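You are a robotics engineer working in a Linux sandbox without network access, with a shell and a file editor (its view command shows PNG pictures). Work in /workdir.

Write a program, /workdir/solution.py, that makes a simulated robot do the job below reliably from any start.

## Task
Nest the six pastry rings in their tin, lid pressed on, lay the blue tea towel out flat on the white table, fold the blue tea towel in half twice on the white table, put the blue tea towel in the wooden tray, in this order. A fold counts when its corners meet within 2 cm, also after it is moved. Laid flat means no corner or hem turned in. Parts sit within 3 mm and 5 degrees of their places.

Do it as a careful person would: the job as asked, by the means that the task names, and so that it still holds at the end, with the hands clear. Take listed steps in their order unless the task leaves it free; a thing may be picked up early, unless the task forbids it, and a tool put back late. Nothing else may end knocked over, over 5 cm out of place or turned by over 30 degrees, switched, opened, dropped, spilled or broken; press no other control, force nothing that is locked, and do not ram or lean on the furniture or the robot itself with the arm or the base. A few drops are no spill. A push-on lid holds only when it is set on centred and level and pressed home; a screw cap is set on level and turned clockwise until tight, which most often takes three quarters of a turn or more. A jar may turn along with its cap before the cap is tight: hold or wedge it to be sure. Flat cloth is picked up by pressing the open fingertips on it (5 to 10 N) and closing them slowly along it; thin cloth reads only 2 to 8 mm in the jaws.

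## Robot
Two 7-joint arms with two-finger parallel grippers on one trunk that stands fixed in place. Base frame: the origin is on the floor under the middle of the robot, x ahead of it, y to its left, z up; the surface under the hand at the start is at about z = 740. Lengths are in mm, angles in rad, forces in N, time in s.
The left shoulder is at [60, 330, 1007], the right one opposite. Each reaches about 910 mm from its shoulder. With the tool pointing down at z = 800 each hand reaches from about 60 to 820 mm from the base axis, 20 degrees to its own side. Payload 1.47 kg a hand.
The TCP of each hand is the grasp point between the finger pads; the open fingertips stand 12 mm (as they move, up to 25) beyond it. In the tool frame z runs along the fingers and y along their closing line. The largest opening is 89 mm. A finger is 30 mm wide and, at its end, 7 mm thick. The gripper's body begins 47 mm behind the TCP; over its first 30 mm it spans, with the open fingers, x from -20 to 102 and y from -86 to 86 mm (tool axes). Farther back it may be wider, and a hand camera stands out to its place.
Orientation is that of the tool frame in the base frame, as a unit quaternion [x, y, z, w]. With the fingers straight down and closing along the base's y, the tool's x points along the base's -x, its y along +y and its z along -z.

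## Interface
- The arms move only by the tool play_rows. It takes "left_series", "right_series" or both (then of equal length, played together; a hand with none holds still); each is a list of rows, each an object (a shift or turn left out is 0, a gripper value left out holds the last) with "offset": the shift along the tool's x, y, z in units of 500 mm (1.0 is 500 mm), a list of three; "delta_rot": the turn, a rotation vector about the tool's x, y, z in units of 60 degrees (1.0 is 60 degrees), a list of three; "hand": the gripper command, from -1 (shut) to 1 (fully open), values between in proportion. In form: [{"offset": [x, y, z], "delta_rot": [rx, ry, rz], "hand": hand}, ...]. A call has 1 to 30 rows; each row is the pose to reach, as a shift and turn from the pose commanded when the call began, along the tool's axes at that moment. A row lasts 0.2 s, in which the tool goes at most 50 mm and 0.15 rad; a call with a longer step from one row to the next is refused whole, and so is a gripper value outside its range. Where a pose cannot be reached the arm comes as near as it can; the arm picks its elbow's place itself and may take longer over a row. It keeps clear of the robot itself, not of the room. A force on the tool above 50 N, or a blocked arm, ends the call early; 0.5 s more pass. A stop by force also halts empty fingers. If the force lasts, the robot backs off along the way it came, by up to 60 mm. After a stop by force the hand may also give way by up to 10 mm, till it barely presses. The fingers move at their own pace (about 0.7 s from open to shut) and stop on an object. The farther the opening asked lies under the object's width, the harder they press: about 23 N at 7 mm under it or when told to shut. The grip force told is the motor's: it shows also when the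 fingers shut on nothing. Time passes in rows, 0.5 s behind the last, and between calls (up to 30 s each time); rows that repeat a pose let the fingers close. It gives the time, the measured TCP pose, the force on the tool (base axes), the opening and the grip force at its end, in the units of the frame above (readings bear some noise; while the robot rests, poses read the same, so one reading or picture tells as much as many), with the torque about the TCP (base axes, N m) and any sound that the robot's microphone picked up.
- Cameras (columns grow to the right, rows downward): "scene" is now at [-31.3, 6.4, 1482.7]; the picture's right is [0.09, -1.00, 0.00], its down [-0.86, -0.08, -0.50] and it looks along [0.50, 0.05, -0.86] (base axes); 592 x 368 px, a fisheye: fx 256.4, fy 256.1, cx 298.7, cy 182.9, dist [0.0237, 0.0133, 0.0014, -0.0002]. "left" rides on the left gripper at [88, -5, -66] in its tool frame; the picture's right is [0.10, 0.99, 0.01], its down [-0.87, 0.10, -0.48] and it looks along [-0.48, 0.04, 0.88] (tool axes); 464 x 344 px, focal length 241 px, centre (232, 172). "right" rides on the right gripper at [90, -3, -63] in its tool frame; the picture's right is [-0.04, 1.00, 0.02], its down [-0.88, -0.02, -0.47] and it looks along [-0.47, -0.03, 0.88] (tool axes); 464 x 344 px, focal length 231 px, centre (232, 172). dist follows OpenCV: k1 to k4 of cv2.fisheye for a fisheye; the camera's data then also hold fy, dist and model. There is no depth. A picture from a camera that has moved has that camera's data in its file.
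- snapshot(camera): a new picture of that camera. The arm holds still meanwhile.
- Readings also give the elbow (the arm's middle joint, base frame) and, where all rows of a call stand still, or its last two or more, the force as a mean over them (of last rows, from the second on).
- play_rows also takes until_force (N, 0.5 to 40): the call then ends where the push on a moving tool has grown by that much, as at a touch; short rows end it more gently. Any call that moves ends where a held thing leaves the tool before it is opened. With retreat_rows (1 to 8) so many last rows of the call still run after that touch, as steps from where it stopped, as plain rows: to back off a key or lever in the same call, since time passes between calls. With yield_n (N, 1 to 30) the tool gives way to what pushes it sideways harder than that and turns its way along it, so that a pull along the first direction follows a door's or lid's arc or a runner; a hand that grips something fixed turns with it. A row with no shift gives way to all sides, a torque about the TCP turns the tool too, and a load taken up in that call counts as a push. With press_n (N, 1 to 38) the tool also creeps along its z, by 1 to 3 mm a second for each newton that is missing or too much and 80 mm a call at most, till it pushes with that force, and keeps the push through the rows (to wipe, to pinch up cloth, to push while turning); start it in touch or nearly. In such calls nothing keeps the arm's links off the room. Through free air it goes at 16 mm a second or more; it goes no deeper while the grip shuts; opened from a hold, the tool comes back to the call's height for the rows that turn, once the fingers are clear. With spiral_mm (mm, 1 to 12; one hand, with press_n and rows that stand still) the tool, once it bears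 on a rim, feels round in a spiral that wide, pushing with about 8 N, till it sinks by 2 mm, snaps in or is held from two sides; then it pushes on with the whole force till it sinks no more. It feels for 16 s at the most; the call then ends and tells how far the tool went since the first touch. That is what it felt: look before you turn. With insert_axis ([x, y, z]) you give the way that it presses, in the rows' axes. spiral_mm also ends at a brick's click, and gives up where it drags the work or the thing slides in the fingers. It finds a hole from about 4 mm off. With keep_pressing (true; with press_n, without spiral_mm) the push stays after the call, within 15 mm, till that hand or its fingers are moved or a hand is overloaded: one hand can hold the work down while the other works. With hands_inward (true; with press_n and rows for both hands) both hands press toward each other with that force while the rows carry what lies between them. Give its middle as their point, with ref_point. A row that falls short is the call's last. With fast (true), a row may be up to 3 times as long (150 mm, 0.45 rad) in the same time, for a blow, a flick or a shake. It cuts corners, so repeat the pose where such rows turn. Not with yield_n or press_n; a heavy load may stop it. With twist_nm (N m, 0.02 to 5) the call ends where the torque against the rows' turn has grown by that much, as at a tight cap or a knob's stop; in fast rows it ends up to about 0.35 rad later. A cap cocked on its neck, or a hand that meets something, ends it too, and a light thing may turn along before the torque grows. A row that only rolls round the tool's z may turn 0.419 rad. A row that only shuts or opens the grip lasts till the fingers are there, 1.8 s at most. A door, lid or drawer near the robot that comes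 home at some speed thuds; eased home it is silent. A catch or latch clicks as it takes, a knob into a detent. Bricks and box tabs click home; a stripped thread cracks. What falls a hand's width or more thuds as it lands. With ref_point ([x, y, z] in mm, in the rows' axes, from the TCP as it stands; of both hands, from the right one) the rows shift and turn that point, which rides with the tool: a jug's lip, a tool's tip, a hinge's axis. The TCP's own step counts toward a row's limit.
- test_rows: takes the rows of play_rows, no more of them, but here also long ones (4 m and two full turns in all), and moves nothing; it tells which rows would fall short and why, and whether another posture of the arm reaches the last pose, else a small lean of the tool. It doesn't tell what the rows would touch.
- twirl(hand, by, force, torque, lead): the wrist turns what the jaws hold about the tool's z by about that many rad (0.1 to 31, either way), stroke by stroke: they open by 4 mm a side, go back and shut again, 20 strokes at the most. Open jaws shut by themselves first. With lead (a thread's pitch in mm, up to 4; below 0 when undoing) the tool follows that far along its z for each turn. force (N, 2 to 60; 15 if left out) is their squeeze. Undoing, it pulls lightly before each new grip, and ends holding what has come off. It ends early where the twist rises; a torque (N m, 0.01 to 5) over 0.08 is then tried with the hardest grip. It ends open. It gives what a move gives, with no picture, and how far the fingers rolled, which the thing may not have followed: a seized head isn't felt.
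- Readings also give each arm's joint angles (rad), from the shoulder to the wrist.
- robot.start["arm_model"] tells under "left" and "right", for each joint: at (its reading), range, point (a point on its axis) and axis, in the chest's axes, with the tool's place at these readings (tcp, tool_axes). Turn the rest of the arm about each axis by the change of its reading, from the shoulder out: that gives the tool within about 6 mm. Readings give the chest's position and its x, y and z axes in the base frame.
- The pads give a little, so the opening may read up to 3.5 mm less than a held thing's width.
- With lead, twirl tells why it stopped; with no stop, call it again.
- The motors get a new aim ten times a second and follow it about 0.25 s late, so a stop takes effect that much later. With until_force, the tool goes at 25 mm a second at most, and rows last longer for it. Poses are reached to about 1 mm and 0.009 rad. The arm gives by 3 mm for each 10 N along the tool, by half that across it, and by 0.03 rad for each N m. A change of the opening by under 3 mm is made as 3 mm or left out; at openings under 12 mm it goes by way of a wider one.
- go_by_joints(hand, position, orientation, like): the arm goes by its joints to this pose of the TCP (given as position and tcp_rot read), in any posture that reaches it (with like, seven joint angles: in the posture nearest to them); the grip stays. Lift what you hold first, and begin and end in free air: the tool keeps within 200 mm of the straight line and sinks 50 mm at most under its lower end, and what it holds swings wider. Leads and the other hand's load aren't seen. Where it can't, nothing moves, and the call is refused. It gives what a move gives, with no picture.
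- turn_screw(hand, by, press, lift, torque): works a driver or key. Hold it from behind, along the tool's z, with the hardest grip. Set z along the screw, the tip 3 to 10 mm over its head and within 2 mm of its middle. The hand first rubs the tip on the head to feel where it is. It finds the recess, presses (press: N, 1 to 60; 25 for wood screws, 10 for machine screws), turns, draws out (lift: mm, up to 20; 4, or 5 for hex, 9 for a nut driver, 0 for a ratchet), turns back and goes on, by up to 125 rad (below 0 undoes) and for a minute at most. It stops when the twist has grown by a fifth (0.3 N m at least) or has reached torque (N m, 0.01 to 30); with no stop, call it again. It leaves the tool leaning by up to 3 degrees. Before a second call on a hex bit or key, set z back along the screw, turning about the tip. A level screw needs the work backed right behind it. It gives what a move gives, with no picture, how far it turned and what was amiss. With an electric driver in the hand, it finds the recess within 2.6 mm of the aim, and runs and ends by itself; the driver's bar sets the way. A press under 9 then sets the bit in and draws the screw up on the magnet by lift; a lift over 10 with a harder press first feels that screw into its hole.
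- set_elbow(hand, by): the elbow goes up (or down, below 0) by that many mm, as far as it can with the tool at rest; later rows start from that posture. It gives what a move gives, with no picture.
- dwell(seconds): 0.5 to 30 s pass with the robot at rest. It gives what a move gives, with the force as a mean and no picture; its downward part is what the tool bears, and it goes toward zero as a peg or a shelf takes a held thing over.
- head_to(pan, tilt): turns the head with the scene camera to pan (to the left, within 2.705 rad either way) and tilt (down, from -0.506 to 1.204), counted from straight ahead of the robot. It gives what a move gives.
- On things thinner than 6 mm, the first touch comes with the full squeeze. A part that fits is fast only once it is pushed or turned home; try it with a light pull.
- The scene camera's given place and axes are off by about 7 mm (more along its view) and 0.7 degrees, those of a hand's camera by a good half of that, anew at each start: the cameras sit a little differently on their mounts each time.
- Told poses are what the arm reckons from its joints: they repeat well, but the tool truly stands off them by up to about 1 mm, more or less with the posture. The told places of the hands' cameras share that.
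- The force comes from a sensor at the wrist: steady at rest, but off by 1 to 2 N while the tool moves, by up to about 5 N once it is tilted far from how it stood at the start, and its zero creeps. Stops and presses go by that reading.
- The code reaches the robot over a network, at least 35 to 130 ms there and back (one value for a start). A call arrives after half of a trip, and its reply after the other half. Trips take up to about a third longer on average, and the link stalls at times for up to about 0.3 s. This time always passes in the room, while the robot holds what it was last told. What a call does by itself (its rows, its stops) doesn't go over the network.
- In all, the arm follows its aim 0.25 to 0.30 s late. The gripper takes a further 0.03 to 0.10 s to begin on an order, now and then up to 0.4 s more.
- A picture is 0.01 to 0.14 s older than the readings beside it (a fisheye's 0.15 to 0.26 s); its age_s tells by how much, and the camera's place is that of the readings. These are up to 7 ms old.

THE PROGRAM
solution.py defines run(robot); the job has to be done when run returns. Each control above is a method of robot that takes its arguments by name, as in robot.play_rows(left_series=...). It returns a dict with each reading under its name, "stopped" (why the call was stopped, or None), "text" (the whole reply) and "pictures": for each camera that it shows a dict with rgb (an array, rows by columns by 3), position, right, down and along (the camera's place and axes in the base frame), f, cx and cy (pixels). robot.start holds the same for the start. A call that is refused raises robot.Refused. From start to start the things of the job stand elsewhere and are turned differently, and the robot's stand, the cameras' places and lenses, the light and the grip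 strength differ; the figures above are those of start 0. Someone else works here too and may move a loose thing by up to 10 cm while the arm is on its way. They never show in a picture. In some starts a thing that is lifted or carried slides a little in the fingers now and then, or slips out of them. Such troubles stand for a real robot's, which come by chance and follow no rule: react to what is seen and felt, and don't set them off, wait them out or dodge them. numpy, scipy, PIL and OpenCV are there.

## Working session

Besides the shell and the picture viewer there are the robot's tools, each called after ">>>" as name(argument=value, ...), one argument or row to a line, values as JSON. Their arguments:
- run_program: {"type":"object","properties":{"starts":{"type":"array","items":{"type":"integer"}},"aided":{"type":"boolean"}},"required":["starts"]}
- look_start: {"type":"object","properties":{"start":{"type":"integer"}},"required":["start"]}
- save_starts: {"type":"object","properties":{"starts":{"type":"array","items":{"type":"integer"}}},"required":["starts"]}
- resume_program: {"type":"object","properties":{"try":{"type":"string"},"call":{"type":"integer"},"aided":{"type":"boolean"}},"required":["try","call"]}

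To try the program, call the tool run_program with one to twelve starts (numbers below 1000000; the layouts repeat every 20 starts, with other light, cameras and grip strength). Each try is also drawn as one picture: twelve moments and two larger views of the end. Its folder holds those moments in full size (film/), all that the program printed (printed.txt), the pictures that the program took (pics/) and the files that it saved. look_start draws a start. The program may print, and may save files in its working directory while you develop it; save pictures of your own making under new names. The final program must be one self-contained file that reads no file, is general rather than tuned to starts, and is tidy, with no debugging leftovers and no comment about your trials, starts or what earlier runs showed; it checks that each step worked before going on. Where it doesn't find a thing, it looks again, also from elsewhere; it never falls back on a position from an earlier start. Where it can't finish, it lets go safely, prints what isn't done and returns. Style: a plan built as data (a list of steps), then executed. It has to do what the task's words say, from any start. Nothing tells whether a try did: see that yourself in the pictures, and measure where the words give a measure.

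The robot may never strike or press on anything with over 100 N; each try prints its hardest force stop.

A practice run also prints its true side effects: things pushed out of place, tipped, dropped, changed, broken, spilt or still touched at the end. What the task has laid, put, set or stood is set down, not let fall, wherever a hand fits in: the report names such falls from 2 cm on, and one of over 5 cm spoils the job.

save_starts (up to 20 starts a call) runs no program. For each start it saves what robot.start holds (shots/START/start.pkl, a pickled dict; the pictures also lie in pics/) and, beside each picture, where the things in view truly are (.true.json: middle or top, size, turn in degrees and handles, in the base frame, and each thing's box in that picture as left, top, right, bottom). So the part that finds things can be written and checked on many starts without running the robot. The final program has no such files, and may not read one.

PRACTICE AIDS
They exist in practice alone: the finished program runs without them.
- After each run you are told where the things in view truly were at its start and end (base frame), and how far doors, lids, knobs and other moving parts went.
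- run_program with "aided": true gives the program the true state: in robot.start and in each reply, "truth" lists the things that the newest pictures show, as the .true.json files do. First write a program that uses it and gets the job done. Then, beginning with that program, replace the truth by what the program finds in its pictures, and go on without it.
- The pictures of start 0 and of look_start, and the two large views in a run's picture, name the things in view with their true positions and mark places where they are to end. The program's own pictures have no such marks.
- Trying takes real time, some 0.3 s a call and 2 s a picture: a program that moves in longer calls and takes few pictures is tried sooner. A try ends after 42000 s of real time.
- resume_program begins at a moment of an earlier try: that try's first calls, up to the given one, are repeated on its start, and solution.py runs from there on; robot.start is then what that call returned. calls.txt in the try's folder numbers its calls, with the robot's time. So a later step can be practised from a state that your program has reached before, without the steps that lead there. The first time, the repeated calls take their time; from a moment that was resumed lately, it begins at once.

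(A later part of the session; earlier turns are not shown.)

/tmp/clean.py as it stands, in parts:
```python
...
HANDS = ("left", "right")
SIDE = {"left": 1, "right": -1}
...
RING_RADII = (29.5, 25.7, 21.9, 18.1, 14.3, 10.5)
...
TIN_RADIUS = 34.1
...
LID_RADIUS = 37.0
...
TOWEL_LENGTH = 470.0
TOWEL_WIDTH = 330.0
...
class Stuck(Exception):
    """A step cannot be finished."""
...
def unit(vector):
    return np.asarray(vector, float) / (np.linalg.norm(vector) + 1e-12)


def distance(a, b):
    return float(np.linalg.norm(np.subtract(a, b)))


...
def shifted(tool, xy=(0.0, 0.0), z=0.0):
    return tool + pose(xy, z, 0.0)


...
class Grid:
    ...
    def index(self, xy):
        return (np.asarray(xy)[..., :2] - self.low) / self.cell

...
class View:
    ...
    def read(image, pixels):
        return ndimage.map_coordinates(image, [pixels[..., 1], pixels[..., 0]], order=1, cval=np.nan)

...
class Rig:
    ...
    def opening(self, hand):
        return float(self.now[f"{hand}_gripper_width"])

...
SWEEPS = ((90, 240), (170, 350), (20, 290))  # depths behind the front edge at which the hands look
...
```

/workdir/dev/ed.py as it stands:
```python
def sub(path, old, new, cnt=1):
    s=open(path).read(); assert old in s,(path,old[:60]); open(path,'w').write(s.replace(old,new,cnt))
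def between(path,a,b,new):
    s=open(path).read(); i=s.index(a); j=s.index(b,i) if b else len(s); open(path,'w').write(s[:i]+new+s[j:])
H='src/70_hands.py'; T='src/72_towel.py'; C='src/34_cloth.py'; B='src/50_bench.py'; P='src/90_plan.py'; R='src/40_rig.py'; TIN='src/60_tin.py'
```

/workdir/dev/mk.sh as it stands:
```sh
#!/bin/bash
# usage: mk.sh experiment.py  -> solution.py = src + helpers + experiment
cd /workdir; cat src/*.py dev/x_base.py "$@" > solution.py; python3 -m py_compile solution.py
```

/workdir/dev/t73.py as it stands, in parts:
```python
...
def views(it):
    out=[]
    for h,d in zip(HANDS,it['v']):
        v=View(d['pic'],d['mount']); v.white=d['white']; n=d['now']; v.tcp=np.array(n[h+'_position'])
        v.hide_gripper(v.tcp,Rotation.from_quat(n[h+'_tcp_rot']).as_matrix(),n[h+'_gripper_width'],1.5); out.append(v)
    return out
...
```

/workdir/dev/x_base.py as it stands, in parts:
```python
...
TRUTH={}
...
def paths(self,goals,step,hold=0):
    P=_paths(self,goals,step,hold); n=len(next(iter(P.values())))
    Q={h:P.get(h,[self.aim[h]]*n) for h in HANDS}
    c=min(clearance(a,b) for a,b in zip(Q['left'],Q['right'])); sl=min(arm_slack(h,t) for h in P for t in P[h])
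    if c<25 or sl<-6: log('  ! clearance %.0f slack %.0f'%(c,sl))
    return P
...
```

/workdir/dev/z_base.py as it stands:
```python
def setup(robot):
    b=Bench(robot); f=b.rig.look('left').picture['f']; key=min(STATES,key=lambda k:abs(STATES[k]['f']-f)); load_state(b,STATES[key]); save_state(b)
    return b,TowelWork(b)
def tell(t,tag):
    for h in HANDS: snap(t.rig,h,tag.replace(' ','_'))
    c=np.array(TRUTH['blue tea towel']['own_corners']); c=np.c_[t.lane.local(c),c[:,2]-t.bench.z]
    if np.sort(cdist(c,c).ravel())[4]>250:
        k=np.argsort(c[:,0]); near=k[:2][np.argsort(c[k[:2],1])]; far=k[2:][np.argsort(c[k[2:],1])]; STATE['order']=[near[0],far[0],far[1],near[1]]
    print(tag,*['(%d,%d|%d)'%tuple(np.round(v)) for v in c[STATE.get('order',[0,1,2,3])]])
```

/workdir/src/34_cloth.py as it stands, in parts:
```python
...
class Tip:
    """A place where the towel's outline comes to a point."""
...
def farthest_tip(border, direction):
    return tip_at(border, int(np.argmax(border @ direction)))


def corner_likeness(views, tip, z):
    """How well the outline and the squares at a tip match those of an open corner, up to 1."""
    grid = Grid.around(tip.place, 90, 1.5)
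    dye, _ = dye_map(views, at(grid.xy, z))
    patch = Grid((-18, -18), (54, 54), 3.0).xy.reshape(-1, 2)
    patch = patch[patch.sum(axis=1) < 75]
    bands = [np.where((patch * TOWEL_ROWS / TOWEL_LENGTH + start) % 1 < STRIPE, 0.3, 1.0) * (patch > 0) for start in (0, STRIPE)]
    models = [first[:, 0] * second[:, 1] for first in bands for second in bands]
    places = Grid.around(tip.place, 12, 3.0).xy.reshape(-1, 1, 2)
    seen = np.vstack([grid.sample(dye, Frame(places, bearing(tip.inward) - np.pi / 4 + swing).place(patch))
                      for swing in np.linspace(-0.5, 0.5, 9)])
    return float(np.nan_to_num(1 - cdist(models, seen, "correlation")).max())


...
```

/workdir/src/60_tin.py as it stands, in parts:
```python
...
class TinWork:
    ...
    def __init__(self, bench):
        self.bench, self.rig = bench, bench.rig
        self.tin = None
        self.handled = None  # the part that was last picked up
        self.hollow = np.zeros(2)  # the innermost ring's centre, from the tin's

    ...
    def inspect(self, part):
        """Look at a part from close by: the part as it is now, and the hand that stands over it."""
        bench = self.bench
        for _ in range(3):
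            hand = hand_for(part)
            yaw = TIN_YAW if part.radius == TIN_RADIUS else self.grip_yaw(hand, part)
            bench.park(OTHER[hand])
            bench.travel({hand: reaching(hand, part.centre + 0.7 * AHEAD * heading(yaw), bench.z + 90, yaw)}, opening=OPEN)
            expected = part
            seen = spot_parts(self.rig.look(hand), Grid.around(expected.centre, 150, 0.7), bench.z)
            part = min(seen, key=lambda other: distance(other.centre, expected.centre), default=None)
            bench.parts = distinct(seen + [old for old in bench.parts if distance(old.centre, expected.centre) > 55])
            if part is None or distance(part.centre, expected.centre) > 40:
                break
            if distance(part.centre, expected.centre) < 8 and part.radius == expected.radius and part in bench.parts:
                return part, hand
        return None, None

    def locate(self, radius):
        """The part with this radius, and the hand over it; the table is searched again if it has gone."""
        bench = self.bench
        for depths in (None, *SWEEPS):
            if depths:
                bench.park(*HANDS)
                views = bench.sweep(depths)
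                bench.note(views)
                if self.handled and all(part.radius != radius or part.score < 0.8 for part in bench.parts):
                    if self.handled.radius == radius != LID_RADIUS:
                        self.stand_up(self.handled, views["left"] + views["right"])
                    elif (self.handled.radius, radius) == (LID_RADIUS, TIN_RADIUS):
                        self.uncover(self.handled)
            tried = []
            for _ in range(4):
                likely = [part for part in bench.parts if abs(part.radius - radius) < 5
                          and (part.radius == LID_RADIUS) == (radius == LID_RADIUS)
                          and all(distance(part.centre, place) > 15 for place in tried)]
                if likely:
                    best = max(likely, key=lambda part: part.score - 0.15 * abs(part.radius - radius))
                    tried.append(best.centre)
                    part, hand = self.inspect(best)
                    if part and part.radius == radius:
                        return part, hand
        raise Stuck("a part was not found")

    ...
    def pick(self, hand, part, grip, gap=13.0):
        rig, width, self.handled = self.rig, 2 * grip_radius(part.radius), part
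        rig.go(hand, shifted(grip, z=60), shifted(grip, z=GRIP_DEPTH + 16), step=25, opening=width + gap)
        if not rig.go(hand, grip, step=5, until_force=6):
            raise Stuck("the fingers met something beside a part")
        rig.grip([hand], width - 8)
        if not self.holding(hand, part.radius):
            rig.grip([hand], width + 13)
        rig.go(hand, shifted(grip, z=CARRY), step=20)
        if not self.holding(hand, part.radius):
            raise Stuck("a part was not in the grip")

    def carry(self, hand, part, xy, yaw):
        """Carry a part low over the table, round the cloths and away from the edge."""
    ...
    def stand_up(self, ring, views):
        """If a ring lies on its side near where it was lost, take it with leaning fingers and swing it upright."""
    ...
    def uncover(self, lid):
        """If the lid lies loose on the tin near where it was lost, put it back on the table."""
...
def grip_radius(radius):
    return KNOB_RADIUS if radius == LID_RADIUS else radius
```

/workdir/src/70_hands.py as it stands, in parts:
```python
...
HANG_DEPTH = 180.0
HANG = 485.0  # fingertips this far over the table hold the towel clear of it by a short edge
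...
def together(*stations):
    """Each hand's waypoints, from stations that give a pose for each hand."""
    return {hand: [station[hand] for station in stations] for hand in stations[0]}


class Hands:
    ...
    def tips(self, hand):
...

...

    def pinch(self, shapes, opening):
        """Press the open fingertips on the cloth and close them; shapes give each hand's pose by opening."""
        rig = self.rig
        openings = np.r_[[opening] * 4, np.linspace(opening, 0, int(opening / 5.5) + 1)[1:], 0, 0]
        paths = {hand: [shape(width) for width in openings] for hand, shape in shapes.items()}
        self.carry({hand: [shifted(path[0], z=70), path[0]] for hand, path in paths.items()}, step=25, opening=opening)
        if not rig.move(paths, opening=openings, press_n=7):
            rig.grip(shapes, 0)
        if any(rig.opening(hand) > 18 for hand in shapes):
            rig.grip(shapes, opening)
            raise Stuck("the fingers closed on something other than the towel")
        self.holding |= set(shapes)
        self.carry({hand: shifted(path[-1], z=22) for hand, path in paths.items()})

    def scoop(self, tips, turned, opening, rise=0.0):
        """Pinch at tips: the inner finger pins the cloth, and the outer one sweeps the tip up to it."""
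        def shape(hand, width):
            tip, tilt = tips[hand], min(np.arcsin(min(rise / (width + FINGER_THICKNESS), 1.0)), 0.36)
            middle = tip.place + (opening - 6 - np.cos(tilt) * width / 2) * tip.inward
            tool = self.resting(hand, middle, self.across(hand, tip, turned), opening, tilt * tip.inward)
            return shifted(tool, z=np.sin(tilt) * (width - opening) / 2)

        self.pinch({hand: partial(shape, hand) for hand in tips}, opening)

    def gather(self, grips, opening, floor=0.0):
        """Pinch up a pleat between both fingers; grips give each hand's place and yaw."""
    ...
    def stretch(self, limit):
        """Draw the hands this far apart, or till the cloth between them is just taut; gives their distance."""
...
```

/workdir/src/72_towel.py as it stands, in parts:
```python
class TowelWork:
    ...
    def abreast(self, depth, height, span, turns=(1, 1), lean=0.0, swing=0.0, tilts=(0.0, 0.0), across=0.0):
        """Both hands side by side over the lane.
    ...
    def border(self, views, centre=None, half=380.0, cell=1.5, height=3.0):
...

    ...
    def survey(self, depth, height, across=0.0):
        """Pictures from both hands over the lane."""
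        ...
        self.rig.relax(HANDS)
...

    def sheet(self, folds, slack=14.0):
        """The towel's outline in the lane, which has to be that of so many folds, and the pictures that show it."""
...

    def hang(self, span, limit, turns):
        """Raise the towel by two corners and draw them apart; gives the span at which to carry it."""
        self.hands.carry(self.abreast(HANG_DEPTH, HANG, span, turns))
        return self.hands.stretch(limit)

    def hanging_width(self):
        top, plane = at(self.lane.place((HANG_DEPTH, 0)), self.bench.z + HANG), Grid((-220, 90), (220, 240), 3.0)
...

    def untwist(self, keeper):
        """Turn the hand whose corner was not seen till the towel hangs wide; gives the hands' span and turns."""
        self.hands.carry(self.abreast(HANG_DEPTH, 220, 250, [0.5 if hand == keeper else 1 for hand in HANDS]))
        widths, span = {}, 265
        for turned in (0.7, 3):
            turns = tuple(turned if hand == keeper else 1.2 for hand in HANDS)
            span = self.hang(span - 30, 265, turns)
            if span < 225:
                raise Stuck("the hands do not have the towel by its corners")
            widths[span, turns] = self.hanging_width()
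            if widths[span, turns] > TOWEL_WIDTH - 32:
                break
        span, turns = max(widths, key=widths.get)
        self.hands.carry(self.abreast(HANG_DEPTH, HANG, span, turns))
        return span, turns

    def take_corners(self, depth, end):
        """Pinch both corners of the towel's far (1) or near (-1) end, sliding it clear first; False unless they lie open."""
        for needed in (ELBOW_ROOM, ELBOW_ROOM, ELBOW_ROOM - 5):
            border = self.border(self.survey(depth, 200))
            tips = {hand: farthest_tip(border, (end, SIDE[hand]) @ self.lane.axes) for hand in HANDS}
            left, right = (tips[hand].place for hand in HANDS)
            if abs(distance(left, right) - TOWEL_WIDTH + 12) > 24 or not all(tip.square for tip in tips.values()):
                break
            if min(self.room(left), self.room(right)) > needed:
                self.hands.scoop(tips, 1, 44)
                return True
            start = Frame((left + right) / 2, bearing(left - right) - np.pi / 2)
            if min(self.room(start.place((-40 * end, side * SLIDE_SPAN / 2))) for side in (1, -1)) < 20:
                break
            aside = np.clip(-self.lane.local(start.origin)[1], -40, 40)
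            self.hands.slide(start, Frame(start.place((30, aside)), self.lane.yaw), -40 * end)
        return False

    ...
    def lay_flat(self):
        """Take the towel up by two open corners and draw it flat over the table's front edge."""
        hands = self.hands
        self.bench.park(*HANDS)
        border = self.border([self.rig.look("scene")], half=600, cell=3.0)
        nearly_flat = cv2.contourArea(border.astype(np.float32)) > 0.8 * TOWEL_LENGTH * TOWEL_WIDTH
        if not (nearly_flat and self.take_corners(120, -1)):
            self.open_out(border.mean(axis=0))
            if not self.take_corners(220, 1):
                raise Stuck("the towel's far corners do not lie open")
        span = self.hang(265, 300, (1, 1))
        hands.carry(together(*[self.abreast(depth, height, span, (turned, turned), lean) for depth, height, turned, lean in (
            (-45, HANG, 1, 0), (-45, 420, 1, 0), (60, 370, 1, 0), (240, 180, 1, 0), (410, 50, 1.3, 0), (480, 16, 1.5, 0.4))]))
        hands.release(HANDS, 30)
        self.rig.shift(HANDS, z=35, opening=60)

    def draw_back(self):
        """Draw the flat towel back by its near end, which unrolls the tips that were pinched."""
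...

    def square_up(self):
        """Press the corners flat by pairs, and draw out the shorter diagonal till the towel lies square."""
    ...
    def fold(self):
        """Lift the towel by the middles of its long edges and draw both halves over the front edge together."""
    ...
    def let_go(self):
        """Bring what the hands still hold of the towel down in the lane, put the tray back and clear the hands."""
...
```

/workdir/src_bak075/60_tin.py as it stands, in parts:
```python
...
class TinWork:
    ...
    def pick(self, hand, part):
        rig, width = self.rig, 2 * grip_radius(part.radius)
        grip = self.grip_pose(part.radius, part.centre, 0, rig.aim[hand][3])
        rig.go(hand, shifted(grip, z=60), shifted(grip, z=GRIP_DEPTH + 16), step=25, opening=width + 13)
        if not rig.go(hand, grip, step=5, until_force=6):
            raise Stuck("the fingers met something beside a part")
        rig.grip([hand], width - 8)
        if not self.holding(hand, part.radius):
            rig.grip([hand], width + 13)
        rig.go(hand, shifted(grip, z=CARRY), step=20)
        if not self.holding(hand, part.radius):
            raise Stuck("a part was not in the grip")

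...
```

View /workdir/view/a.png

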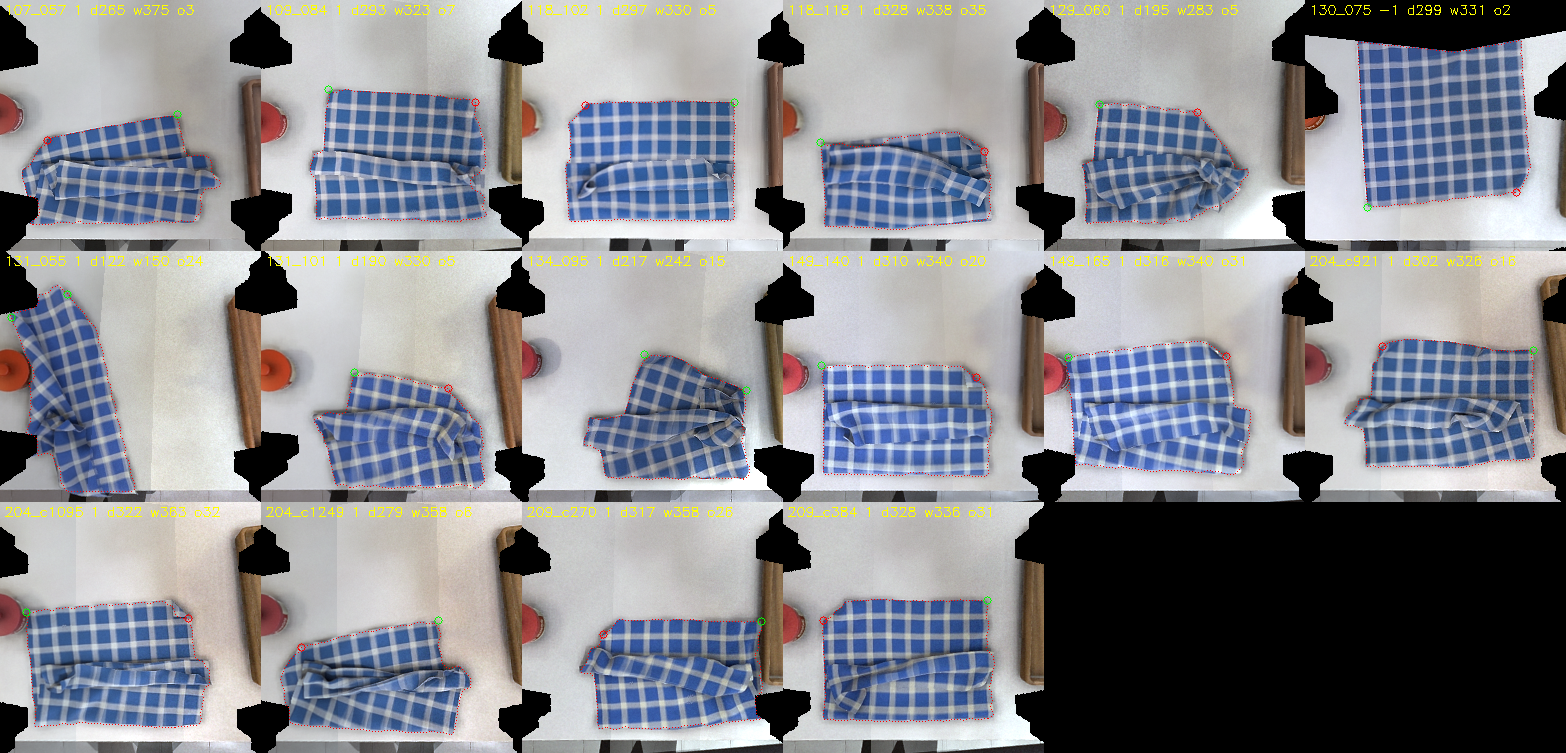

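```bash
cd /workdir && cp -r src src_bak114 && cat > /tmp/e.py <<'EOF'
exec(open('dev/ed.py').read())
# 1: last known places
sub('src/60_tin.py','''        self.handled = None  # the part that was last picked up
''','''        self.known = {}  # by radius: each part where it was first seen or last held
        self.lid_lifted = False
''')
sub('src/60_tin.py','''        bench = self.bench
        for depths in (None, *SWEEPS):
''','''        bench = self.bench
        for part in sorted(bench.parts, key=lambda part: -part.score):
            self.known.setdefault(part.radius, part)
        for depths in (None, *SWEEPS):
''')
sub('src/60_tin.py','''                if self.handled and all(part.radius != radius or part.score < 0.8 for part in bench.parts):
                    if self.handled.radius == radius != LID_RADIUS:
                        self.stand_up(self.handled, views["left"] + views["right"])
                    elif (self.handled.radius, radius) == (LID_RADIUS, TIN_RADIUS):
                        self.uncover(self.handled)
''','''                if all(part.radius != radius or part.score < 0.8 for part in bench.parts):
                    if radius in RING_RADII and radius in self.known:
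                        self.stand_up(self.known[radius], views["left"] + views["right"])
                    elif radius == TIN_RADIUS and self.lid_lifted:
                        self.uncover(self.known[LID_RADIUS])
''')
sub('src/60_tin.py','''        rig, width, self.handled = self.rig, 2 * grip_radius(part.radius), part
''','''        rig, width = self.rig, 2 * grip_radius(part.radius)
        self.known[part.radius] = part
        self.lid_lifted |= part.radius == LID_RADIUS
''')
# 2: untwist
s=open('src/72_towel.py').read()
a=s.index('    def untwist('); b=s.index('    def take_corners(')
s=s[:a]+'''    def untwist(self, keeper):
        """Turn the hand whose corner was not seen till the towel hangs wide; gives the hands' span and turns."""
        swivel = [turns[::SIDE[keeper]] for turns in ((0.7, 1.2), (0.9, 1.6), (2.2, 1.6), (3, 1.2))]
        self.hands.carry(self.abreast(HANG_DEPTH, 220, 250, (0.5, 1)[::SIDE[keeper]]))
        span, widths = 265, [0.0]
        for stages in (swivel[:1], swivel, swivel[::-1]):
            self.hands.carry(together(*[self.abreast(HANG_DEPTH, HANG, span - 30, turns) for turns in stages]))
            span = self.hands.stretch(265)
            if span < 190:
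                raise Stuck("the hands do not have the towel by its corners")
            widths.append(self.hanging_width())
            if widths[-1] > TOWEL_WIDTH - 32 or widths[-1] > widths[-2] > 0:
                break
        return span, stages[-1]

'''+s[b:]
open('src/72_towel.py','w').write(s)
# 3: pinning scoop
sub('src/70_hands.py','''    def pinch(self, shapes, opening):
        """Press the open fingertips on the cloth and close them; shapes give each hand's pose by opening."""
''','''    def pinch(self, shapes, opening, stroke=False):
        """Press the open fingertips on the cloth and close them; shapes give each hand's pose by opening.

        stroke: the fingers come down where they will shut, and stroke over the cloth to where they start.
        """
''')
sub('src/70_hands.py','''        self.carry({hand: [shifted(path[0], z=70), path[0]] for hand, path in paths.items()}, step=25, opening=opening)
''','''        approach = ((-1, 70), (-1, 8), (0, 4), (0, 0)) if stroke else ((0, 70), (0, 0))
        self.carry({hand: [shifted(path[row], z=height) for row, height in approach] for hand, path in paths.items()},
                   step=25, opening=opening)
''')
sub('src/70_hands.py','''    def scoop(self, tips, turned, opening, rise=0.0):
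        """Pinch at tips: the inner finger pins the cloth, and the outer one sweeps the tip up to it."""
''','''    def scoop(self, tips, turned, opening, rise=0.0, inset=-6.0):
        """Pinch at tips: the inner finger pins the cloth, and the outer one, from `inset` on, sweeps the tip up to it."""
''')
sub('src/70_hands.py','(opening - 6 - np.cos(tilt) * width / 2)','(inset + opening - np.cos(tilt) * width / 2)')
sub('src/70_hands.py','''for hand in tips}, opening)

    def gather''','''for hand in tips}, opening, stroke=inset > 0)

    def gather''')
# 4: dog-ears
sub('src/34_cloth.py','''def corner_likeness(''','''def corner_toward(border, direction):
    """The corner that lies farthest in a direction; of a turned-in one, the middle of its fold."""
    tip, reach = farthest_tip(border, direction), border @ unit(direction)
    return tip if tip.square else Tip(border[reach > reach.max() - 10].mean(axis=0), -unit(direction), tip.angle)


def corner_likeness(''')
sub('src/72_towel.py','tips = {hand: farthest_tip(border, (end, SIDE[hand])','tips = {hand: corner_toward(border, (end, SIDE[hand])')
sub('src/72_towel.py','if abs(distance(left, right) - TOWEL_WIDTH + 12) > 24 or not all(tip.square for tip in tips.values()):','if not -70 < distance(left, right) - TOWEL_WIDTH < 14 or not any(tip.square for tip in tips.values()):')
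sub('src/72_towel.py','self.hands.scoop(tips, 1, 44)','self.hands.scoop(tips, 1, 34, inset=8)')
sub('src/72_towel.py','> 0.8 * TOWEL_LENGTH','> 0.66 * TOWEL_LENGTH')
EOF
python /tmp/e.py; grep -n "stretch\|untwist\|hanging_width" runs/111_start1[56]*/log.txt | cut -c1-150 | head -40; sed -n 262,300p runs/114_start203/calls.txt | tr '\n' ';'
```

```text
runs/111_start150/log.txt:444:< stretch (., 480) -> 479.47 (1.90, 2.90)
runs/111_start150/log.txt:469:< stretch (., 265) -> 264.24 (2.40, 3.10)
runs/111_start150/log.txt:472:< hanging_width (.) -> 270.29 TOWEL [[426, -303, 1234], [461, -81, 1233], [453, -113, 801], [370, -364, 880]] open 0.08
runs/111_start150/log.txt:476:< stretch (., 265) -> 265.38 (2.40, 2.90)
runs/111_start150/log.txt:479:< hanging_width (.) -> 311.59 TOWEL [[428, -381, 1220], [459, -80, 1234], [442, -107, 800], [414, -423, 862]] open 0.1
runs/111_start150/log.txt:481:< untwist (., right) -> (265.38, (1.20, 3)) TOWEL [[427, -381, 1220], [458, -80, 1234], [435, -105, 801], [412, -422, 86
runs/111_start150/log.txt:499:< stretch (., 300) -> 289.52 (1.70, 1.90)
runs/111_start153/log.txt:271:< stretch (., 480) -> 480.39 (1.90, 1.90)
runs/111_start153/log.txt:296:< stretch (., 265) -> 264.97 (1.90, 2.40)
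runs/111_start153/log.txt:299:< hanging_width (.) -> 295.00 TOWEL [[458, 131, 1253], [456, -170, 1233], [480, -171, 812], [468, 145, 887]] open 0.11
runs/111_start153/log.txt:304:< stretch (., 265) -> 264.71 (1.90, 2.40)
runs/111_start153/log.txt:307:< hanging_width (.) -> 319.00 TOWEL [[477, 26, 1236], [456, -170, 1233], [464, -137, 814], [455, 178, 879]] open 0.11
runs/111_start153/log.txt:309:< untwist (., left) -> (264.71, (3, 1.20)) TOWEL [[478, 27, 1234], [456, -171, 1233], [464, -137, 814], [459, 179, 879]]
runs/111_start153/log.txt:348:< stretch (., 300) -> 284.53 (2.40, 1.90)
runs/111_start158/log.txt:265:< stretch (., 480) -> 480.34 (2.00, 2.00)
runs/111_start158/log.txt:291:< stretch (., 265) -> 235.16 (2.00, 2.40)
runs/111_start158/log.txt:294:< hanging_width (.) -> 285.59 TOWEL [[439, 137, 1238], [452, -98, 1222], [470, -160, 805], [462, 157, 799]] open 0.07
runs/111_start158/log.txt:299:< stretch (., 265) -> 265.22 (2.00, 2.40)
runs/111_start158/log.txt:302:< hanging_width (.) -> 320.53 TOWEL [[435, 148, 1238], [454, -115, 1221], [470, -182, 804], [430, 136, 786]] open 0.08
runs/111_start158/log.txt:304:< untwist (., left) -> (265.22, (3, 1.20)) TOWEL [[435, 148, 1238], [454, -115, 1221], [470, -182, 804], [430, 136, 785]
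runs/111_start158/log.txt:333:< stretch (., 300) -> 281.79 (2.40, 2.00)
runs/111_start159/log.txt:355:< stretch (., 480) -> 479.87 (1.90, 1.90)
runs/111_start159/log.txt:381:< stretch (., 265) -> 236.62 (1.90, 2.50)
runs/111_start159/log.txt:384:< hanging_width (.) -> 279.94 TOWEL [[476, 116, 1244], [479, -128, 1233], [488, -198, 814], [509, 113, 798]] open 0.08
runs/111_start159/log.txt:389:< stretch (., 265) -> 263.92 (1.90, 2.50)
runs/111_start159/log.txt:392:< hanging_width (.) -> 299.29 TOWEL [[471, 115, 1243], [480, -144, 1233], [499, -212, 813], [473, 109, 793]] open 0.11
runs/111_start159/log.txt:394:< untwist (., left) -> (263.92, (3, 1.20)) TOWEL [[471, 115, 1244], [480, -144, 1233], [498, -212, 815], [472, 108, 794]
runs/111_start159/log.txt:414:< stretch (., 300) -> 283.29 (2.50, 1.90)
runs/111_start160/log.txt:298:< stretch (., 480) -> 449.06 (2.00, 2.00)
runs/111_start160/log.txt:324:< stretch (., 265) -> 235.22 (2.00, 2.40)
runs/111_start160/log.txt:327:< hanging_width (.) -> 173.35 TOWEL [[532, 121, 1227], [542, -123, 1227], [544, -82, 804], [524, -25, 903]] open 0.1
runs/111_start160/log.txt:333:< stretch (., 265) -> 227.52 (2.00, 2.40)
runs/111_start160/log.txt:336:< hanging_width (.) -> 236.71 TOWEL [[510, 103, 1219], [543, -119, 1228], [582, -172, 802], [595, 113, 805]] open 0.1
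runs/111_start160/log.txt:338:< untwist (., left) -> (227.52, (3, 1.20)) TOWEL [[510, 104, 1219], [543, -119, 1229], [581, -175, 803], [591, 115, 805]
runs/111_start160/log.txt:357:< stretch (., 300) -> 265.45 (2.40, 1.50)
runs/111_start164/log.txt:333:< stretch (., 480) -> 459.00 (4.00, 2.90)
runs/111_start164/log.txt:381:< stretch (., 480) -> 479.15 (3.30, 2.40)
runs/111_start164/log.txt:412:< stretch (., 265) -> 265.84 (2.00, 2.40)
runs/111_start164/log.txt:415:< hanging_width (.) -> 316.82 TOWEL [[522, 156, 1262], [522, -112, 1232], [520, -152, 807], [520, 176, 805]] open 0.1
runs/111_start164/log.txt:417:< untwist (., right) -> (265.84, (1.20, 0.70)) TOWEL [[521, 155, 1262], [523, -113, 1233], [516, -152, 807], [503, 175, 
262 442.0 s snapshot;263 443.9 s play_rows;264 447.6 s play_rows;265 448.5 s play_rows;266 452.4 s play_rows;267 454.9 s play_rows;268 455.9 s play_rows;269 457.0 s play_rows;270 458.1 s play_rows;271 459.2 s play_rows;272 460.4 s play_rows;273 461.4 s play_rows;274 463.0 s play_rows;275 466.7 s play_rows;276 468.4 s play_rows;277 472.6 s play_rows;278 473.8 s set_elbow;279 477.1 s play_rows;280 478.6 s go_by_joints;281 480.1 s go_by_joints;282 480.2 s snapshot;283 480.3 s snapshot;284 484.8 s play_rows;285 486.0 s set_elbow;286 487.1 s set_elbow;287 487.2 s snapshot;288 490.9 s play_rows;289 491.0 s snapshot;290 494.9 s play_rows;291 499.0 s play_rows;292 499.1 s snapshot;293 501.0 s play_rows;294 504.7 s play_rows;295 506.9 s play_rows;296 507.8 s play_rows;297 509.1 s play_rows;298 510.2 s play_rows;299 513.9 s play_rows;300 515.1 s set_elbow;
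```

```bash
cd /workdir && diff -r src src_bak114 | head -120; cat src/*.py > /tmp/clean.py; python -m py_compile /tmp/clean.py; python dev/unused.py
```

```text
diff -r src/34_cloth.py src_bak114/34_cloth.py
117,122d116
< def corner_toward(border, direction):
<     """The corner that lies farthest in a direction; of a turned-in one, the middle of its fold."""
<     tip, reach = farthest_tip(border, direction), border @ unit(direction)
<     return tip if tip.square else Tip(border[reach > reach.max() - 10].mean(axis=0), -unit(direction), tip.angle)
< 
< 
diff -r src/60_tin.py src_bak114/60_tin.py
16,17c16
<         self.known = {}  # by radius: each part where it was first seen or last held
<         self.lid_lifted = False
---
>         self.handled = None  # the part that was last picked up
50,51d48
<         for part in sorted(bench.parts, key=lambda part: -part.score):
<             self.known.setdefault(part.radius, part)
57,61c54,58
<                 if all(part.radius != radius or part.score < 0.8 for part in bench.parts):
<                     if radius in RING_RADII and radius in self.known:
<                         self.stand_up(self.known[radius], views["left"] + views["right"])
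<                     elif radius == TIN_RADIUS and self.lid_lifted:
<                         self.uncover(self.known[LID_RADIUS])
---
>                 if self.handled and all(part.radius != radius or part.score < 0.8 for part in bench.parts):
>                     if self.handled.radius == radius != LID_RADIUS:
>                         self.stand_up(self.handled, views["left"] + views["right"])
>                     elif (self.handled.radius, radius) == (LID_RADIUS, TIN_RADIUS):
>                         self.uncover(self.handled)
84,86c81
<         rig, width = self.rig, 2 * grip_radius(part.radius)
<         self.known[part.radius] = part
<         self.lid_lifted |= part.radius == LID_RADIUS
---
>         rig, width, self.handled = self.rig, 2 * grip_radius(part.radius), part
diff -r src/70_hands.py src_bak114/70_hands.py
52,56c52,53
<     def pinch(self, shapes, opening, stroke=False):
<         """Press the open fingertips on the cloth and close them; shapes give each hand's pose by opening.
< 
<         stroke: the fingers come down where they will shut, and stroke over the cloth to where they start.
<         """
---
>     def pinch(self, shapes, opening):
>         """Press the open fingertips on the cloth and close them; shapes give each hand's pose by opening."""
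60,62c57
<         approach = ((-1, 70), (-1, 8), (0, 4), (0, 0)) if stroke else ((0, 70), (0, 0))
<         self.carry({hand: [shifted(path[row], z=height) for row, height in approach] for hand, path in paths.items()},
<                    step=25, opening=opening)
---
>         self.carry({hand: [shifted(path[0], z=70), path[0]] for hand, path in paths.items()}, step=25, opening=opening)
71,72c66,67
<     def scoop(self, tips, turned, opening, rise=0.0, inset=-6.0):
<         """Pinch at tips: the inner finger pins the cloth, and the outer one, from `inset` on, sweeps the tip up to it."""
---
>     def scoop(self, tips, turned, opening, rise=0.0):
>         """Pinch at tips: the inner finger pins the cloth, and the outer one sweeps the tip up to it."""
75c70
<             middle = tip.place + (inset + opening - np.cos(tilt) * width / 2) * tip.inward
---
>             middle = tip.place + (opening - 6 - np.cos(tilt) * width / 2) * tip.inward
79c74
<         self.pinch({hand: partial(shape, hand) for hand in tips}, opening, stroke=inset > 0)
---
>         self.pinch({hand: partial(shape, hand) for hand in tips}, opening)
diff -r src/72_towel.py src_bak114/72_towel.py
210,216c210,215
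<         swivel = [turns[::SIDE[keeper]] for turns in ((0.7, 1.2), (0.9, 1.6), (2.2, 1.6), (3, 1.2))]
<         self.hands.carry(self.abreast(HANG_DEPTH, 220, 250, (0.5, 1)[::SIDE[keeper]]))
<         span, widths = 265, [0.0]
<         for stages in (swivel[:1], swivel, swivel[::-1]):
<             self.hands.carry(together(*[self.abreast(HANG_DEPTH, HANG, span - 30, turns) for turns in stages]))
<             span = self.hands.stretch(265)
<             if span < 190:
---
>         self.hands.carry(self.abreast(HANG_DEPTH, 220, 250, [0.5 if hand == keeper else 1 for hand in HANDS]))
>         widths, span = {}, 265
>         for turned in (0.7, 3):
>             turns = tuple(turned if hand == keeper else 1.2 for hand in HANDS)
>             span = self.hang(span - 30, 265, turns)
>             if span < 225:
218,219c217,218
<             widths.append(self.hanging_width())
<             if widths[-1] > TOWEL_WIDTH - 32 or widths[-1] > widths[-2] > 0:
---
>             widths[span, turns] = self.hanging_width()
>             if widths[span, turns] > TOWEL_WIDTH - 32:
221c220,222
<         return span, stages[-1]
---
>         span, turns = max(widths, key=widths.get)
>         self.hands.carry(self.abreast(HANG_DEPTH, HANG, span, turns))
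>         return span, turns
227c228
<             tips = {hand: corner_toward(border, (end, SIDE[hand]) @ self.lane.axes) for hand in HANDS}
---
>             tips = {hand: farthest_tip(border, (end, SIDE[hand]) @ self.lane.axes) for hand in HANDS}
229c230
<             if not -70 < distance(left, right) - TOWEL_WIDTH < 14 or not any(tip.square for tip in tips.values()):
---
>             if abs(distance(left, right) - TOWEL_WIDTH + 12) > 24 or not all(tip.square for tip in tips.values()):
232c233
<                 self.hands.scoop(tips, 1, 34, inset=8)
---
>                 self.hands.scoop(tips, 1, 44)
256c257
<         nearly_flat = cv2.contourArea(border.astype(np.float32)) > 0.66 * TOWEL_LENGTH * TOWEL_WIDTH
---
>         nearly_flat = cv2.contourArea(border.astype(np.float32)) > 0.8 * TOWEL_LENGTH * TOWEL_WIDTH
unused local find_front_edge row
max line 136
1963 print(f"{step.name}: {trouble}")
1983 print("Not done:", "; ".join(step.name for step in plan[done:-1]))
1985 print("Done.")
```

```bash
cd /workdir && cat > /tmp/e.py <<'EOF'
exec(open('dev/ed.py').read())
sub('src/72_towel.py','''        span, widths = 265, [0.0]
        for stages in (swivel[:1], swivel, swivel[::-1]):
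            self.hands.carry(together(*[self.abreast(HANG_DEPTH, HANG, span - 30, turns) for turns in stages]))
            span = self.hands.stretch(265)
            if span < 190:
                raise Stuck("the hands do not have the towel by its corners")
''','''        widths = [0.0]
        for slack, stages in ((235, swivel[:1]), (205, swivel), (205, swivel[::-1])):
            self.hands.carry(together(*[self.abreast(HANG_DEPTH, HANG, slack, turns) for turns in stages]))
            span = self.hands.stretch(265)
''')
EOF
python /tmp/e.py; grep -n "row" src/32_scene.py
cat > dev/z4.py <<'EOF'
def run(robot):
    b,t=setup(robot); h=t.hands
    t.sheet(0,20); tell(t,'start')
    _sc=h.scoop
    def sc(*a,**k):
        _sc(*a,**k); c=np.array(TRUTH['blue tea towel']['own_corners'])
        print('  held',*[(c[np.argmin(np.linalg.norm(c-h.tips(x),axis=1))]-h.tips(x)).round() for x in HANDS],[t.rig.opening(x) for x in HANDS])
    h.scoop=sc
    for k in range(3):
        try:
            t.lay_flat(); t.survey(270,260); tell(t,'laid'); t.draw_back(); t.square_up(); tell(t,'flat')
        except Stuck as e: print(e); t.let_go()
EOF
bash dev/mk.sh dev/y_base.py dev/states114.py dev/z_base.py dev/z4.py
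```

```text
31:    for row, yaw in zip(rise, yaws):
35:            row += (np.tanh(30 * slope) * seen).sum(axis=1)
```

>>> resume_program(
  try="114_start203",
  call=423,
  aided=true,
)

```text
start 203: the program ran to its end; ended at 1001 s after 120 calls; force stops 0; side effects: none; picture: runs/120_start203/film.png
truly, at the start (base frame, mm): smallest pastry ring middle [644.0, 36.0, 759.0], turned -161.0 degrees; very small pastry ring middle [348.0, 234.0, 759.0], turned -179.0 degrees; small pastry ring middle [403.0, 197.0, 759.0], turned -147.0 degrees; medium pastry ring middle [417.0, -45.0, 759.0], turned 40.0 degrees; large pastry ring middle [375.0, -262.0, 759.0], turned 9.0 degrees; largest pastry ring middle [452.0, -274.0, 759.0], turned -81.0 degrees; tin lid middle [428.0, 104.0, 758.0], turned -98.0 degrees; blue tea towel middle [574.0, -76.0, 767.0], its own corners [[654.0, 28.0, 745.0], [672.0, -65.0, 757.0], [457.0, -170.0, 745.0], [617.0, -34.0, 790.0]], 20% lying open; white table top [621.0, 264.0, 744.0], turned -85.0 degrees; linen tray top [575.0, -458.0, 750.0], turned -86.0 degrees; ring tin middle [527.0, 166.0, 763.0], turned -84.0 degrees; green t-shirt middle [497.0, 435.0, 772.0], its own corners (two of the hem, then the upper outer ends) [[553.0, 381.0, 746.0], [462.0, 411.0, 745.0], [555.0, 499.0, 745.0], [542.0, 455.0, 781.0]], the middle of its top edge [531.0, 463.0, 773.0], 22% lying open; wooden tray middle [575.0, -458.0, 759.0], turned -86.0 degrees
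truly, at the end (base frame, mm): tin lid middle [529.0, 166.0, 788.0], turned -99.0 degrees; blue tea towel middle [591.0, -39.0, 747.0], its own corners [[777.0, -224.0, 745.0], [784.0, 55.0, 745.0], [383.0, 144.0, 745.0], [353.0, -171.0, 745.0]], 91% lying open; white table top [621.0, 264.0, 744.0], turned -85.0 degrees; linen tray top [575.0, -458.0, 750.0], turned -86.0 degrees; green t-shirt middle [497.0, 435.0, 772.0], its own corners (two of the hem, then the upper outer ends) [[553.0, 381.0, 746.0], [462.0, 411.0, 745.0], [555.0, 499.0, 745.0], [542.0, 455.0, 781.0]], the middle of its top edge [531.0, 463.0, 773.0], 22% lying open
start (35,-169|13) (498,-166|1) (491,166|13) (22,159|4)
  held [-7. 17. -7.] [ -3. -22.   5.] [2.1, 2.3]
the towel is not in the grip
  held [ 278. -595. -309.] [-12.  18. -13.] [88.8, 2.3]
  held [ 40.  23. -14.] [ 14. -32. -42.] [3.1, 2.3]
  held [-1.  2.  5.] [ 11. -41. -36.] [2.1, 2.3]
  held [ 13.  -8. -20.] [  2. -16. -10.] [2.1, 1.3]
the towel is not in the grip
the towel is not in the grip
```

```bash
cd /workdir && sed -n 1,45p runs/120_start203/log.txt | cut -c1-260; python dev/cl.py 120_203:0:22
```

```text
  #1 snap 1 left
STATE 1 {'z': 744.0, 'table': ([296.0, 0.0], 0.08290313946973066), 'tray': ([575.0, -458.0], 0.06981317007977318), 'tin': [529.0, 166.0], 'mount': {'left': [1.8634735780486027, -1.2948947329929694, 4.413042272317435, -0.002079444101536088, 0.005331475279758844
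  #2 play 2  t=768 real 0.8    ('l', [562.4, 44.9, 1026.9], [-0.2, -0.5, 0.1], 88.8) ('r', [585.7, -220.9, 1027.2], [-0.5, -0.4, -0.7], 88.8)
  #3 snap 2 left
  #4 snap 3 right
< fit_sheet (array(814, 2), 0.08) -> Sheet([[353, -275], [812, -229], [787, 96], [315, 43]] blunt[5, 4, 1, 1] sides[461, 327, 475, 320] flaw7.5) TOWEL [[314, 50, 748], [354, -276, 757], [815, -235, 745], [781, 96, 757]] open 0.99
< sheet (., 0, 20) -> (Sheet([[353, -275], [812, -229], [787, 96], [315, 43]] blunt[5, 4, 1, 1] sides[461, 327, 475, 320] flaw7.5), (., .)) TOWEL [[314, 50, 748], [354, -276, 757], [815, -235, 745], [781, 96, 757]] open 0.99
  #5 snap 4 left
  #6 snap 5 right
  #7 play 14  t=772 real 2.8    ('l', [250.1, 481.0, 1078.8], [-0.1, 0.7, 0.8], 88.8) ('r', [250.8, -480.0, 1080.5], [-0.5, -0.3, -0.8], 88.8)
  #8 set_ 0 {'hand': 'left', 'by': 200} t=774 real 0.8  REACH lbow: [-117.9, 285.4, 1241.1]
left hand out of reach, approached as far as the arm can: row 1
right_position: [250.7, -480.1, 1080.4]
right_tcp_rot: [0.708, 0.707, -0.001, -0.004]
right_contact_force: [-0.6, -0.4, -0.9]
right_wris  ('l', [250.8, 480.5, 1079.2], [-0.3, 0.7, 0.4], 88.8)
  #9 set_ 0 {'hand': 'right', 'by': 200} t=775 real 0.6  REACH ow: [-111.0, -277.1, 1245.2]
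right hand out of reach, approached as far as the arm can: row 1
chest position: [-0.1, 0.1, 1006.9]
chest axes: [[1.0, 0.0, 0.0], [0.0, 1.0, 0.0], [0.0, 0.0, 1.0]]
head pan, tilt: [0.002, 0.901]  ('r', [250.7, -480.0, 1080.5], [-0.6, -0.5, -0.9], 88.8)
  #10 snap 6 scene
  #11 play 12  t=778 real 2.1    ('l', [412.8, 32.8, 966.5], [-0.3, -0.5, 0.2], 88.8) ('r', [435.7, -233.2, 967.6], [-0.5, -0.6, -0.7], 88.8)
  #12 go_b 0 {'hand': 'left', 'position': [412.8, 32.8, 966.5]} t=779 real 0.8    ('l', [413.0, 32.6, 967.0], [-0.4, -0.5, -0.1], 88.8)
  #13 snap 7 left
  #14 snap 8 right
  #15 play 13  t=783 real 3.5    ('l', [333.9, 33.4, 771.7], [-0.5, 0.3, 0.4], 34.0) ('r', [363.4, -247.1, 772.6], [-0.6, -0.5, -0.7], 34.0)
  #16 play 12 {'press_n': 7} t=786 real 9.4    ('l', [347.4, 21.8, 771.1], [-1.6, 1.8, 6.5], 2.1) ('r', [376.6, -236.3, 770.0], [-2.0, -1.9, 6.6], 2.3)
  #17 play 1  t=787 real 4.9    ('l', [347.0, 22.4, 790.0], [-0.3, 0.4, 0.2], 2.1) ('r', [375.8, -235.7, 788.5], [-0.4, -0.4, -0.8], 2.3)
< scoop (., {left:Tip([314.6, 49.0] to-40 a1.52), right:Tip([345.4, -264.9] to42 a1.54)}, 1, 34) -> None (2.10, 2.30)
< take_corners (., 120, -1) -> True TOWEL [[340, 40, 759], [373, -258, 769], [813, -235, 745], [777, 94, 757]] open 0.97
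  ! clearance 18 slack 5
  #18 play 17  t=791 real 16.9    ('l', [470.7, 36.1, 1253.0], [0.5, -2.2, 0.2], 0.8) ('r', [497.8, -228.9, 1253.6], [-0.8, 2.5, -1.3], 2.3)
  #19 play 6 {'until_force': 1.3} t=792 real 5.1 stopped in row 3 (right hand): the force on the tool changed by as much as was asked; the commanded pose    ('l', [470.9, 37.1, 1253.3], [0.7, -2.6, 0.3], 0.8) ('r', [497.3, -230.4, 1254.7], [-0.9, 2.3, -1.1], 2
  #20 play 6 {'until_force': 1.3} t=793 real 4.1 stopped in row 3 (left hand): the force on the tool changed by as much as was asked; the commanded pose n   ('l', [470.7, 37.2, 1253.6], [0.3, -3.0, 0.4], 0.8) ('r', [497.6, -230.7, 1254.4], [-0.8, 2.6, -1.3], 2
  #21 play 6 {'until_force': 1.3} t=794 real 3.9 stopped in row 3 (left hand): the force on the tool changed by as much as was asked; the commanded pose n   ('l', [470.1, 38.0, 1254.1], [0.4, -2.8, 0.0], 0.8) ('r', [497.8, -230.2, 1254.3], [-0.9, 3.0, -1.2], 2
  ! clearance 15 slack 4
  #22 play 1  t=795 real 3.5    ('l', [470.7, 34.7, 1253.1], [0.4, -0.4, -0.3], 0.4) ('r', [498.1, -227.8, 1253.3], [-0.9, 0.7, -0.8], 2.3)
  ! clearance 8 slack 15
  #23 play 3  t=796 real 5.8    ('l', [442.2, 33.3, 1197.6], [0.1, -1.8, 0.1], 0.4) ('r', [467.4, -229.6, 1197.1], [-0.7, 1.4, -0.7], 2.3)
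  ! clearance 8 slack 37
  #24 play 1  t=798 real 5.6    ('l', [442.0, 33.8, 1197.3], [0.1, 0.4, 0.2], 88.8)
  ! clearance 8 slack 37
  #25 play 14  t=802 real 12.2    ('l', [252.5, 482.5, 1079.7], [0.0, 0.2, 0.5], 88.8)
  #26 set_ 0 {'hand': 'left', 'by': 200} t=803 real 3.8  REACH lbow: [-117.8, 288.1, 1242.0]
120_203
2 sheet (35,-169|13) (498,-166|1) (491,166|13) (22,159|4) 
15 scoop (35,-169|13) (498,-166|1) (491,166|13) (21,159|1) 
16 scoop (59,-152|12) (496,-166|1) (487,165|13) (47,134|1) 
17 scoop (55,-153|25) (496,-166|1) (487,165|13) (47,147|15) 
18 hang (164,-149|490) (206,-207|71) (175,117|52) (172,131|478) 
19 stretch (164,-151|491) (203,-209|72) (186,114|52) (178,129|483) 
20 stretch (164,-151|490) (203,-210|72) (190,115|52) (178,129|483) 
21 stretch (164,-150|490) (208,-208|72) (192,117|53) (177,130|483) 
22 stretch (164,-148|489) (213,-208|71) (203,115|52) (177,126|482) 
```

```bash
cd /workdir && cat > /tmp/e.py <<'EOF'
exec(open('dev/ed.py').read())
sub('src/72_towel.py','''    def hang(self, span, limit, turns):
        """Raise the towel by two corners and draw them apart; gives the span at which to carry it."""
        self.hands.carry(self.abreast(HANG_DEPTH, HANG, span, turns))
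        return self.hands.stretch(limit)

''','')
sub('src/72_towel.py','''        span = self.hang(265, 300, (1, 1))
        hands.carry(together(*[self.abreast(depth, height, span, (turned, turned), lean) for depth, height, turned, lean in (
            (-45, HANG, 1, 0), (-45, 420, 1, 0), (60, 370, 1, 0), (240, 180, 1, 0), (410, 50, 1.3, 0), (480, 16, 1.5, 0.4))]))
''','''
        def held(span, depth, height, turned=1.0, lean=0.0):
            least = np.interp(span, (190, 240, 260), (1.55, 1.3, 1))  # turn that keeps the cameras apart
            return self.abreast(depth, height, span, [max(turned, least)] * 2, lean)

        hands.carry(held(min(hands.span() - 8, 265), HANG_DEPTH, HANG))
        taut = hands.stretch(300)
        hands.carry(together(*[held(taut, *stage) for stage in (
            (-45, HANG), (-45, 420), (60, 370), (240, 180), (410, 50, 1.3), (480, 16, 1.5, 0.4))]))
''')
EOF
python /tmp/e.py; grep -n "self.hang(" src/*.py; bash dev/mk.sh dev/y_base.py dev/states114.py dev/z_base.py dev/z4.py
```

```text
(no output)
```

>>> resume_program(
  try="114_start203",
  call=423,
  aided=true,
)

```text
start 203: the program ran to its end; ended at 893 s after 78 calls; force stops 0; side effects: none; picture: runs/121_start203/film.png
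truly, at the start (base frame, mm): smallest pastry ring middle [644.0, 36.0, 759.0], turned -161.0 degrees; very small pastry ring middle [348.0, 234.0, 759.0], turned -179.0 degrees; small pastry ring middle [403.0, 197.0, 759.0], turned -147.0 degrees; medium pastry ring middle [417.0, -45.0, 759.0], turned 40.0 degrees; large pastry ring middle [375.0, -262.0, 759.0], turned 9.0 degrees; largest pastry ring middle [452.0, -274.0, 759.0], turned -81.0 degrees; tin lid middle [428.0, 104.0, 758.0], turned -98.0 degrees; blue tea towel middle [574.0, -76.0, 767.0], its own corners [[654.0, 28.0, 745.0], [672.0, -65.0, 757.0], [457.0, -170.0, 745.0], [617.0, -34.0, 790.0]], 20% lying open; white table top [621.0, 264.0, 744.0], turned -85.0 degrees; linen tray top [575.0, -458.0, 750.0], turned -86.0 degrees; ring tin middle [527.0, 166.0, 763.0], turned -84.0 degrees; green t-shirt middle [497.0, 435.0, 772.0], its own corners (two of the hem, then the upper outer ends) [[553.0, 381.0, 746.0], [462.0, 411.0, 745.0], [555.0, 499.0, 745.0], [542.0, 455.0, 781.0]], the middle of its top edge [531.0, 463.0, 773.0], 22% lying open; wooden tray middle [575.0, -458.0, 759.0], turned -86.0 degrees
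truly, at the end (base frame, mm): tin lid middle [529.0, 166.0, 788.0], turned -99.0 degrees; blue tea towel middle [566.0, -96.0, 746.0], its own corners [[348.0, 47.0, 748.0], [368.0, -273.0, 753.0], [813.0, -227.0, 760.0], [754.0, 72.0, 763.0]], 94% lying open; white table top [621.0, 264.0, 744.0], turned -85.0 degrees; linen tray top [575.0, -458.0, 750.0], turned -86.0 degrees; green t-shirt middle [497.0, 435.0, 772.0], its own corners (two of the hem, then the upper outer ends) [[553.0, 381.0, 746.0], [462.0, 411.0, 745.0], [555.0, 499.0, 745.0], [542.0, 455.0, 781.0]], the middle of its top edge [531.0, 463.0, 773.0], 22% lying open
start (35,-169|13) (498,-166|1) (491,166|13) (22,159|4)
  held [ -4.  15. -12.] [ -5. -20.   2.] [1.3, 2.3]
stopped in row 7 (left hand): the held thing left the tool; the commanded pose is now the measured one
  held [ -3.   4. -11.] [-13. -11.  -3.] [2.3, 2.1]
laid (57,-176|13) (510,-158|17) (485,142|19) (34,147|6)
the towel does not lie flat
the towel is not in the grip
```

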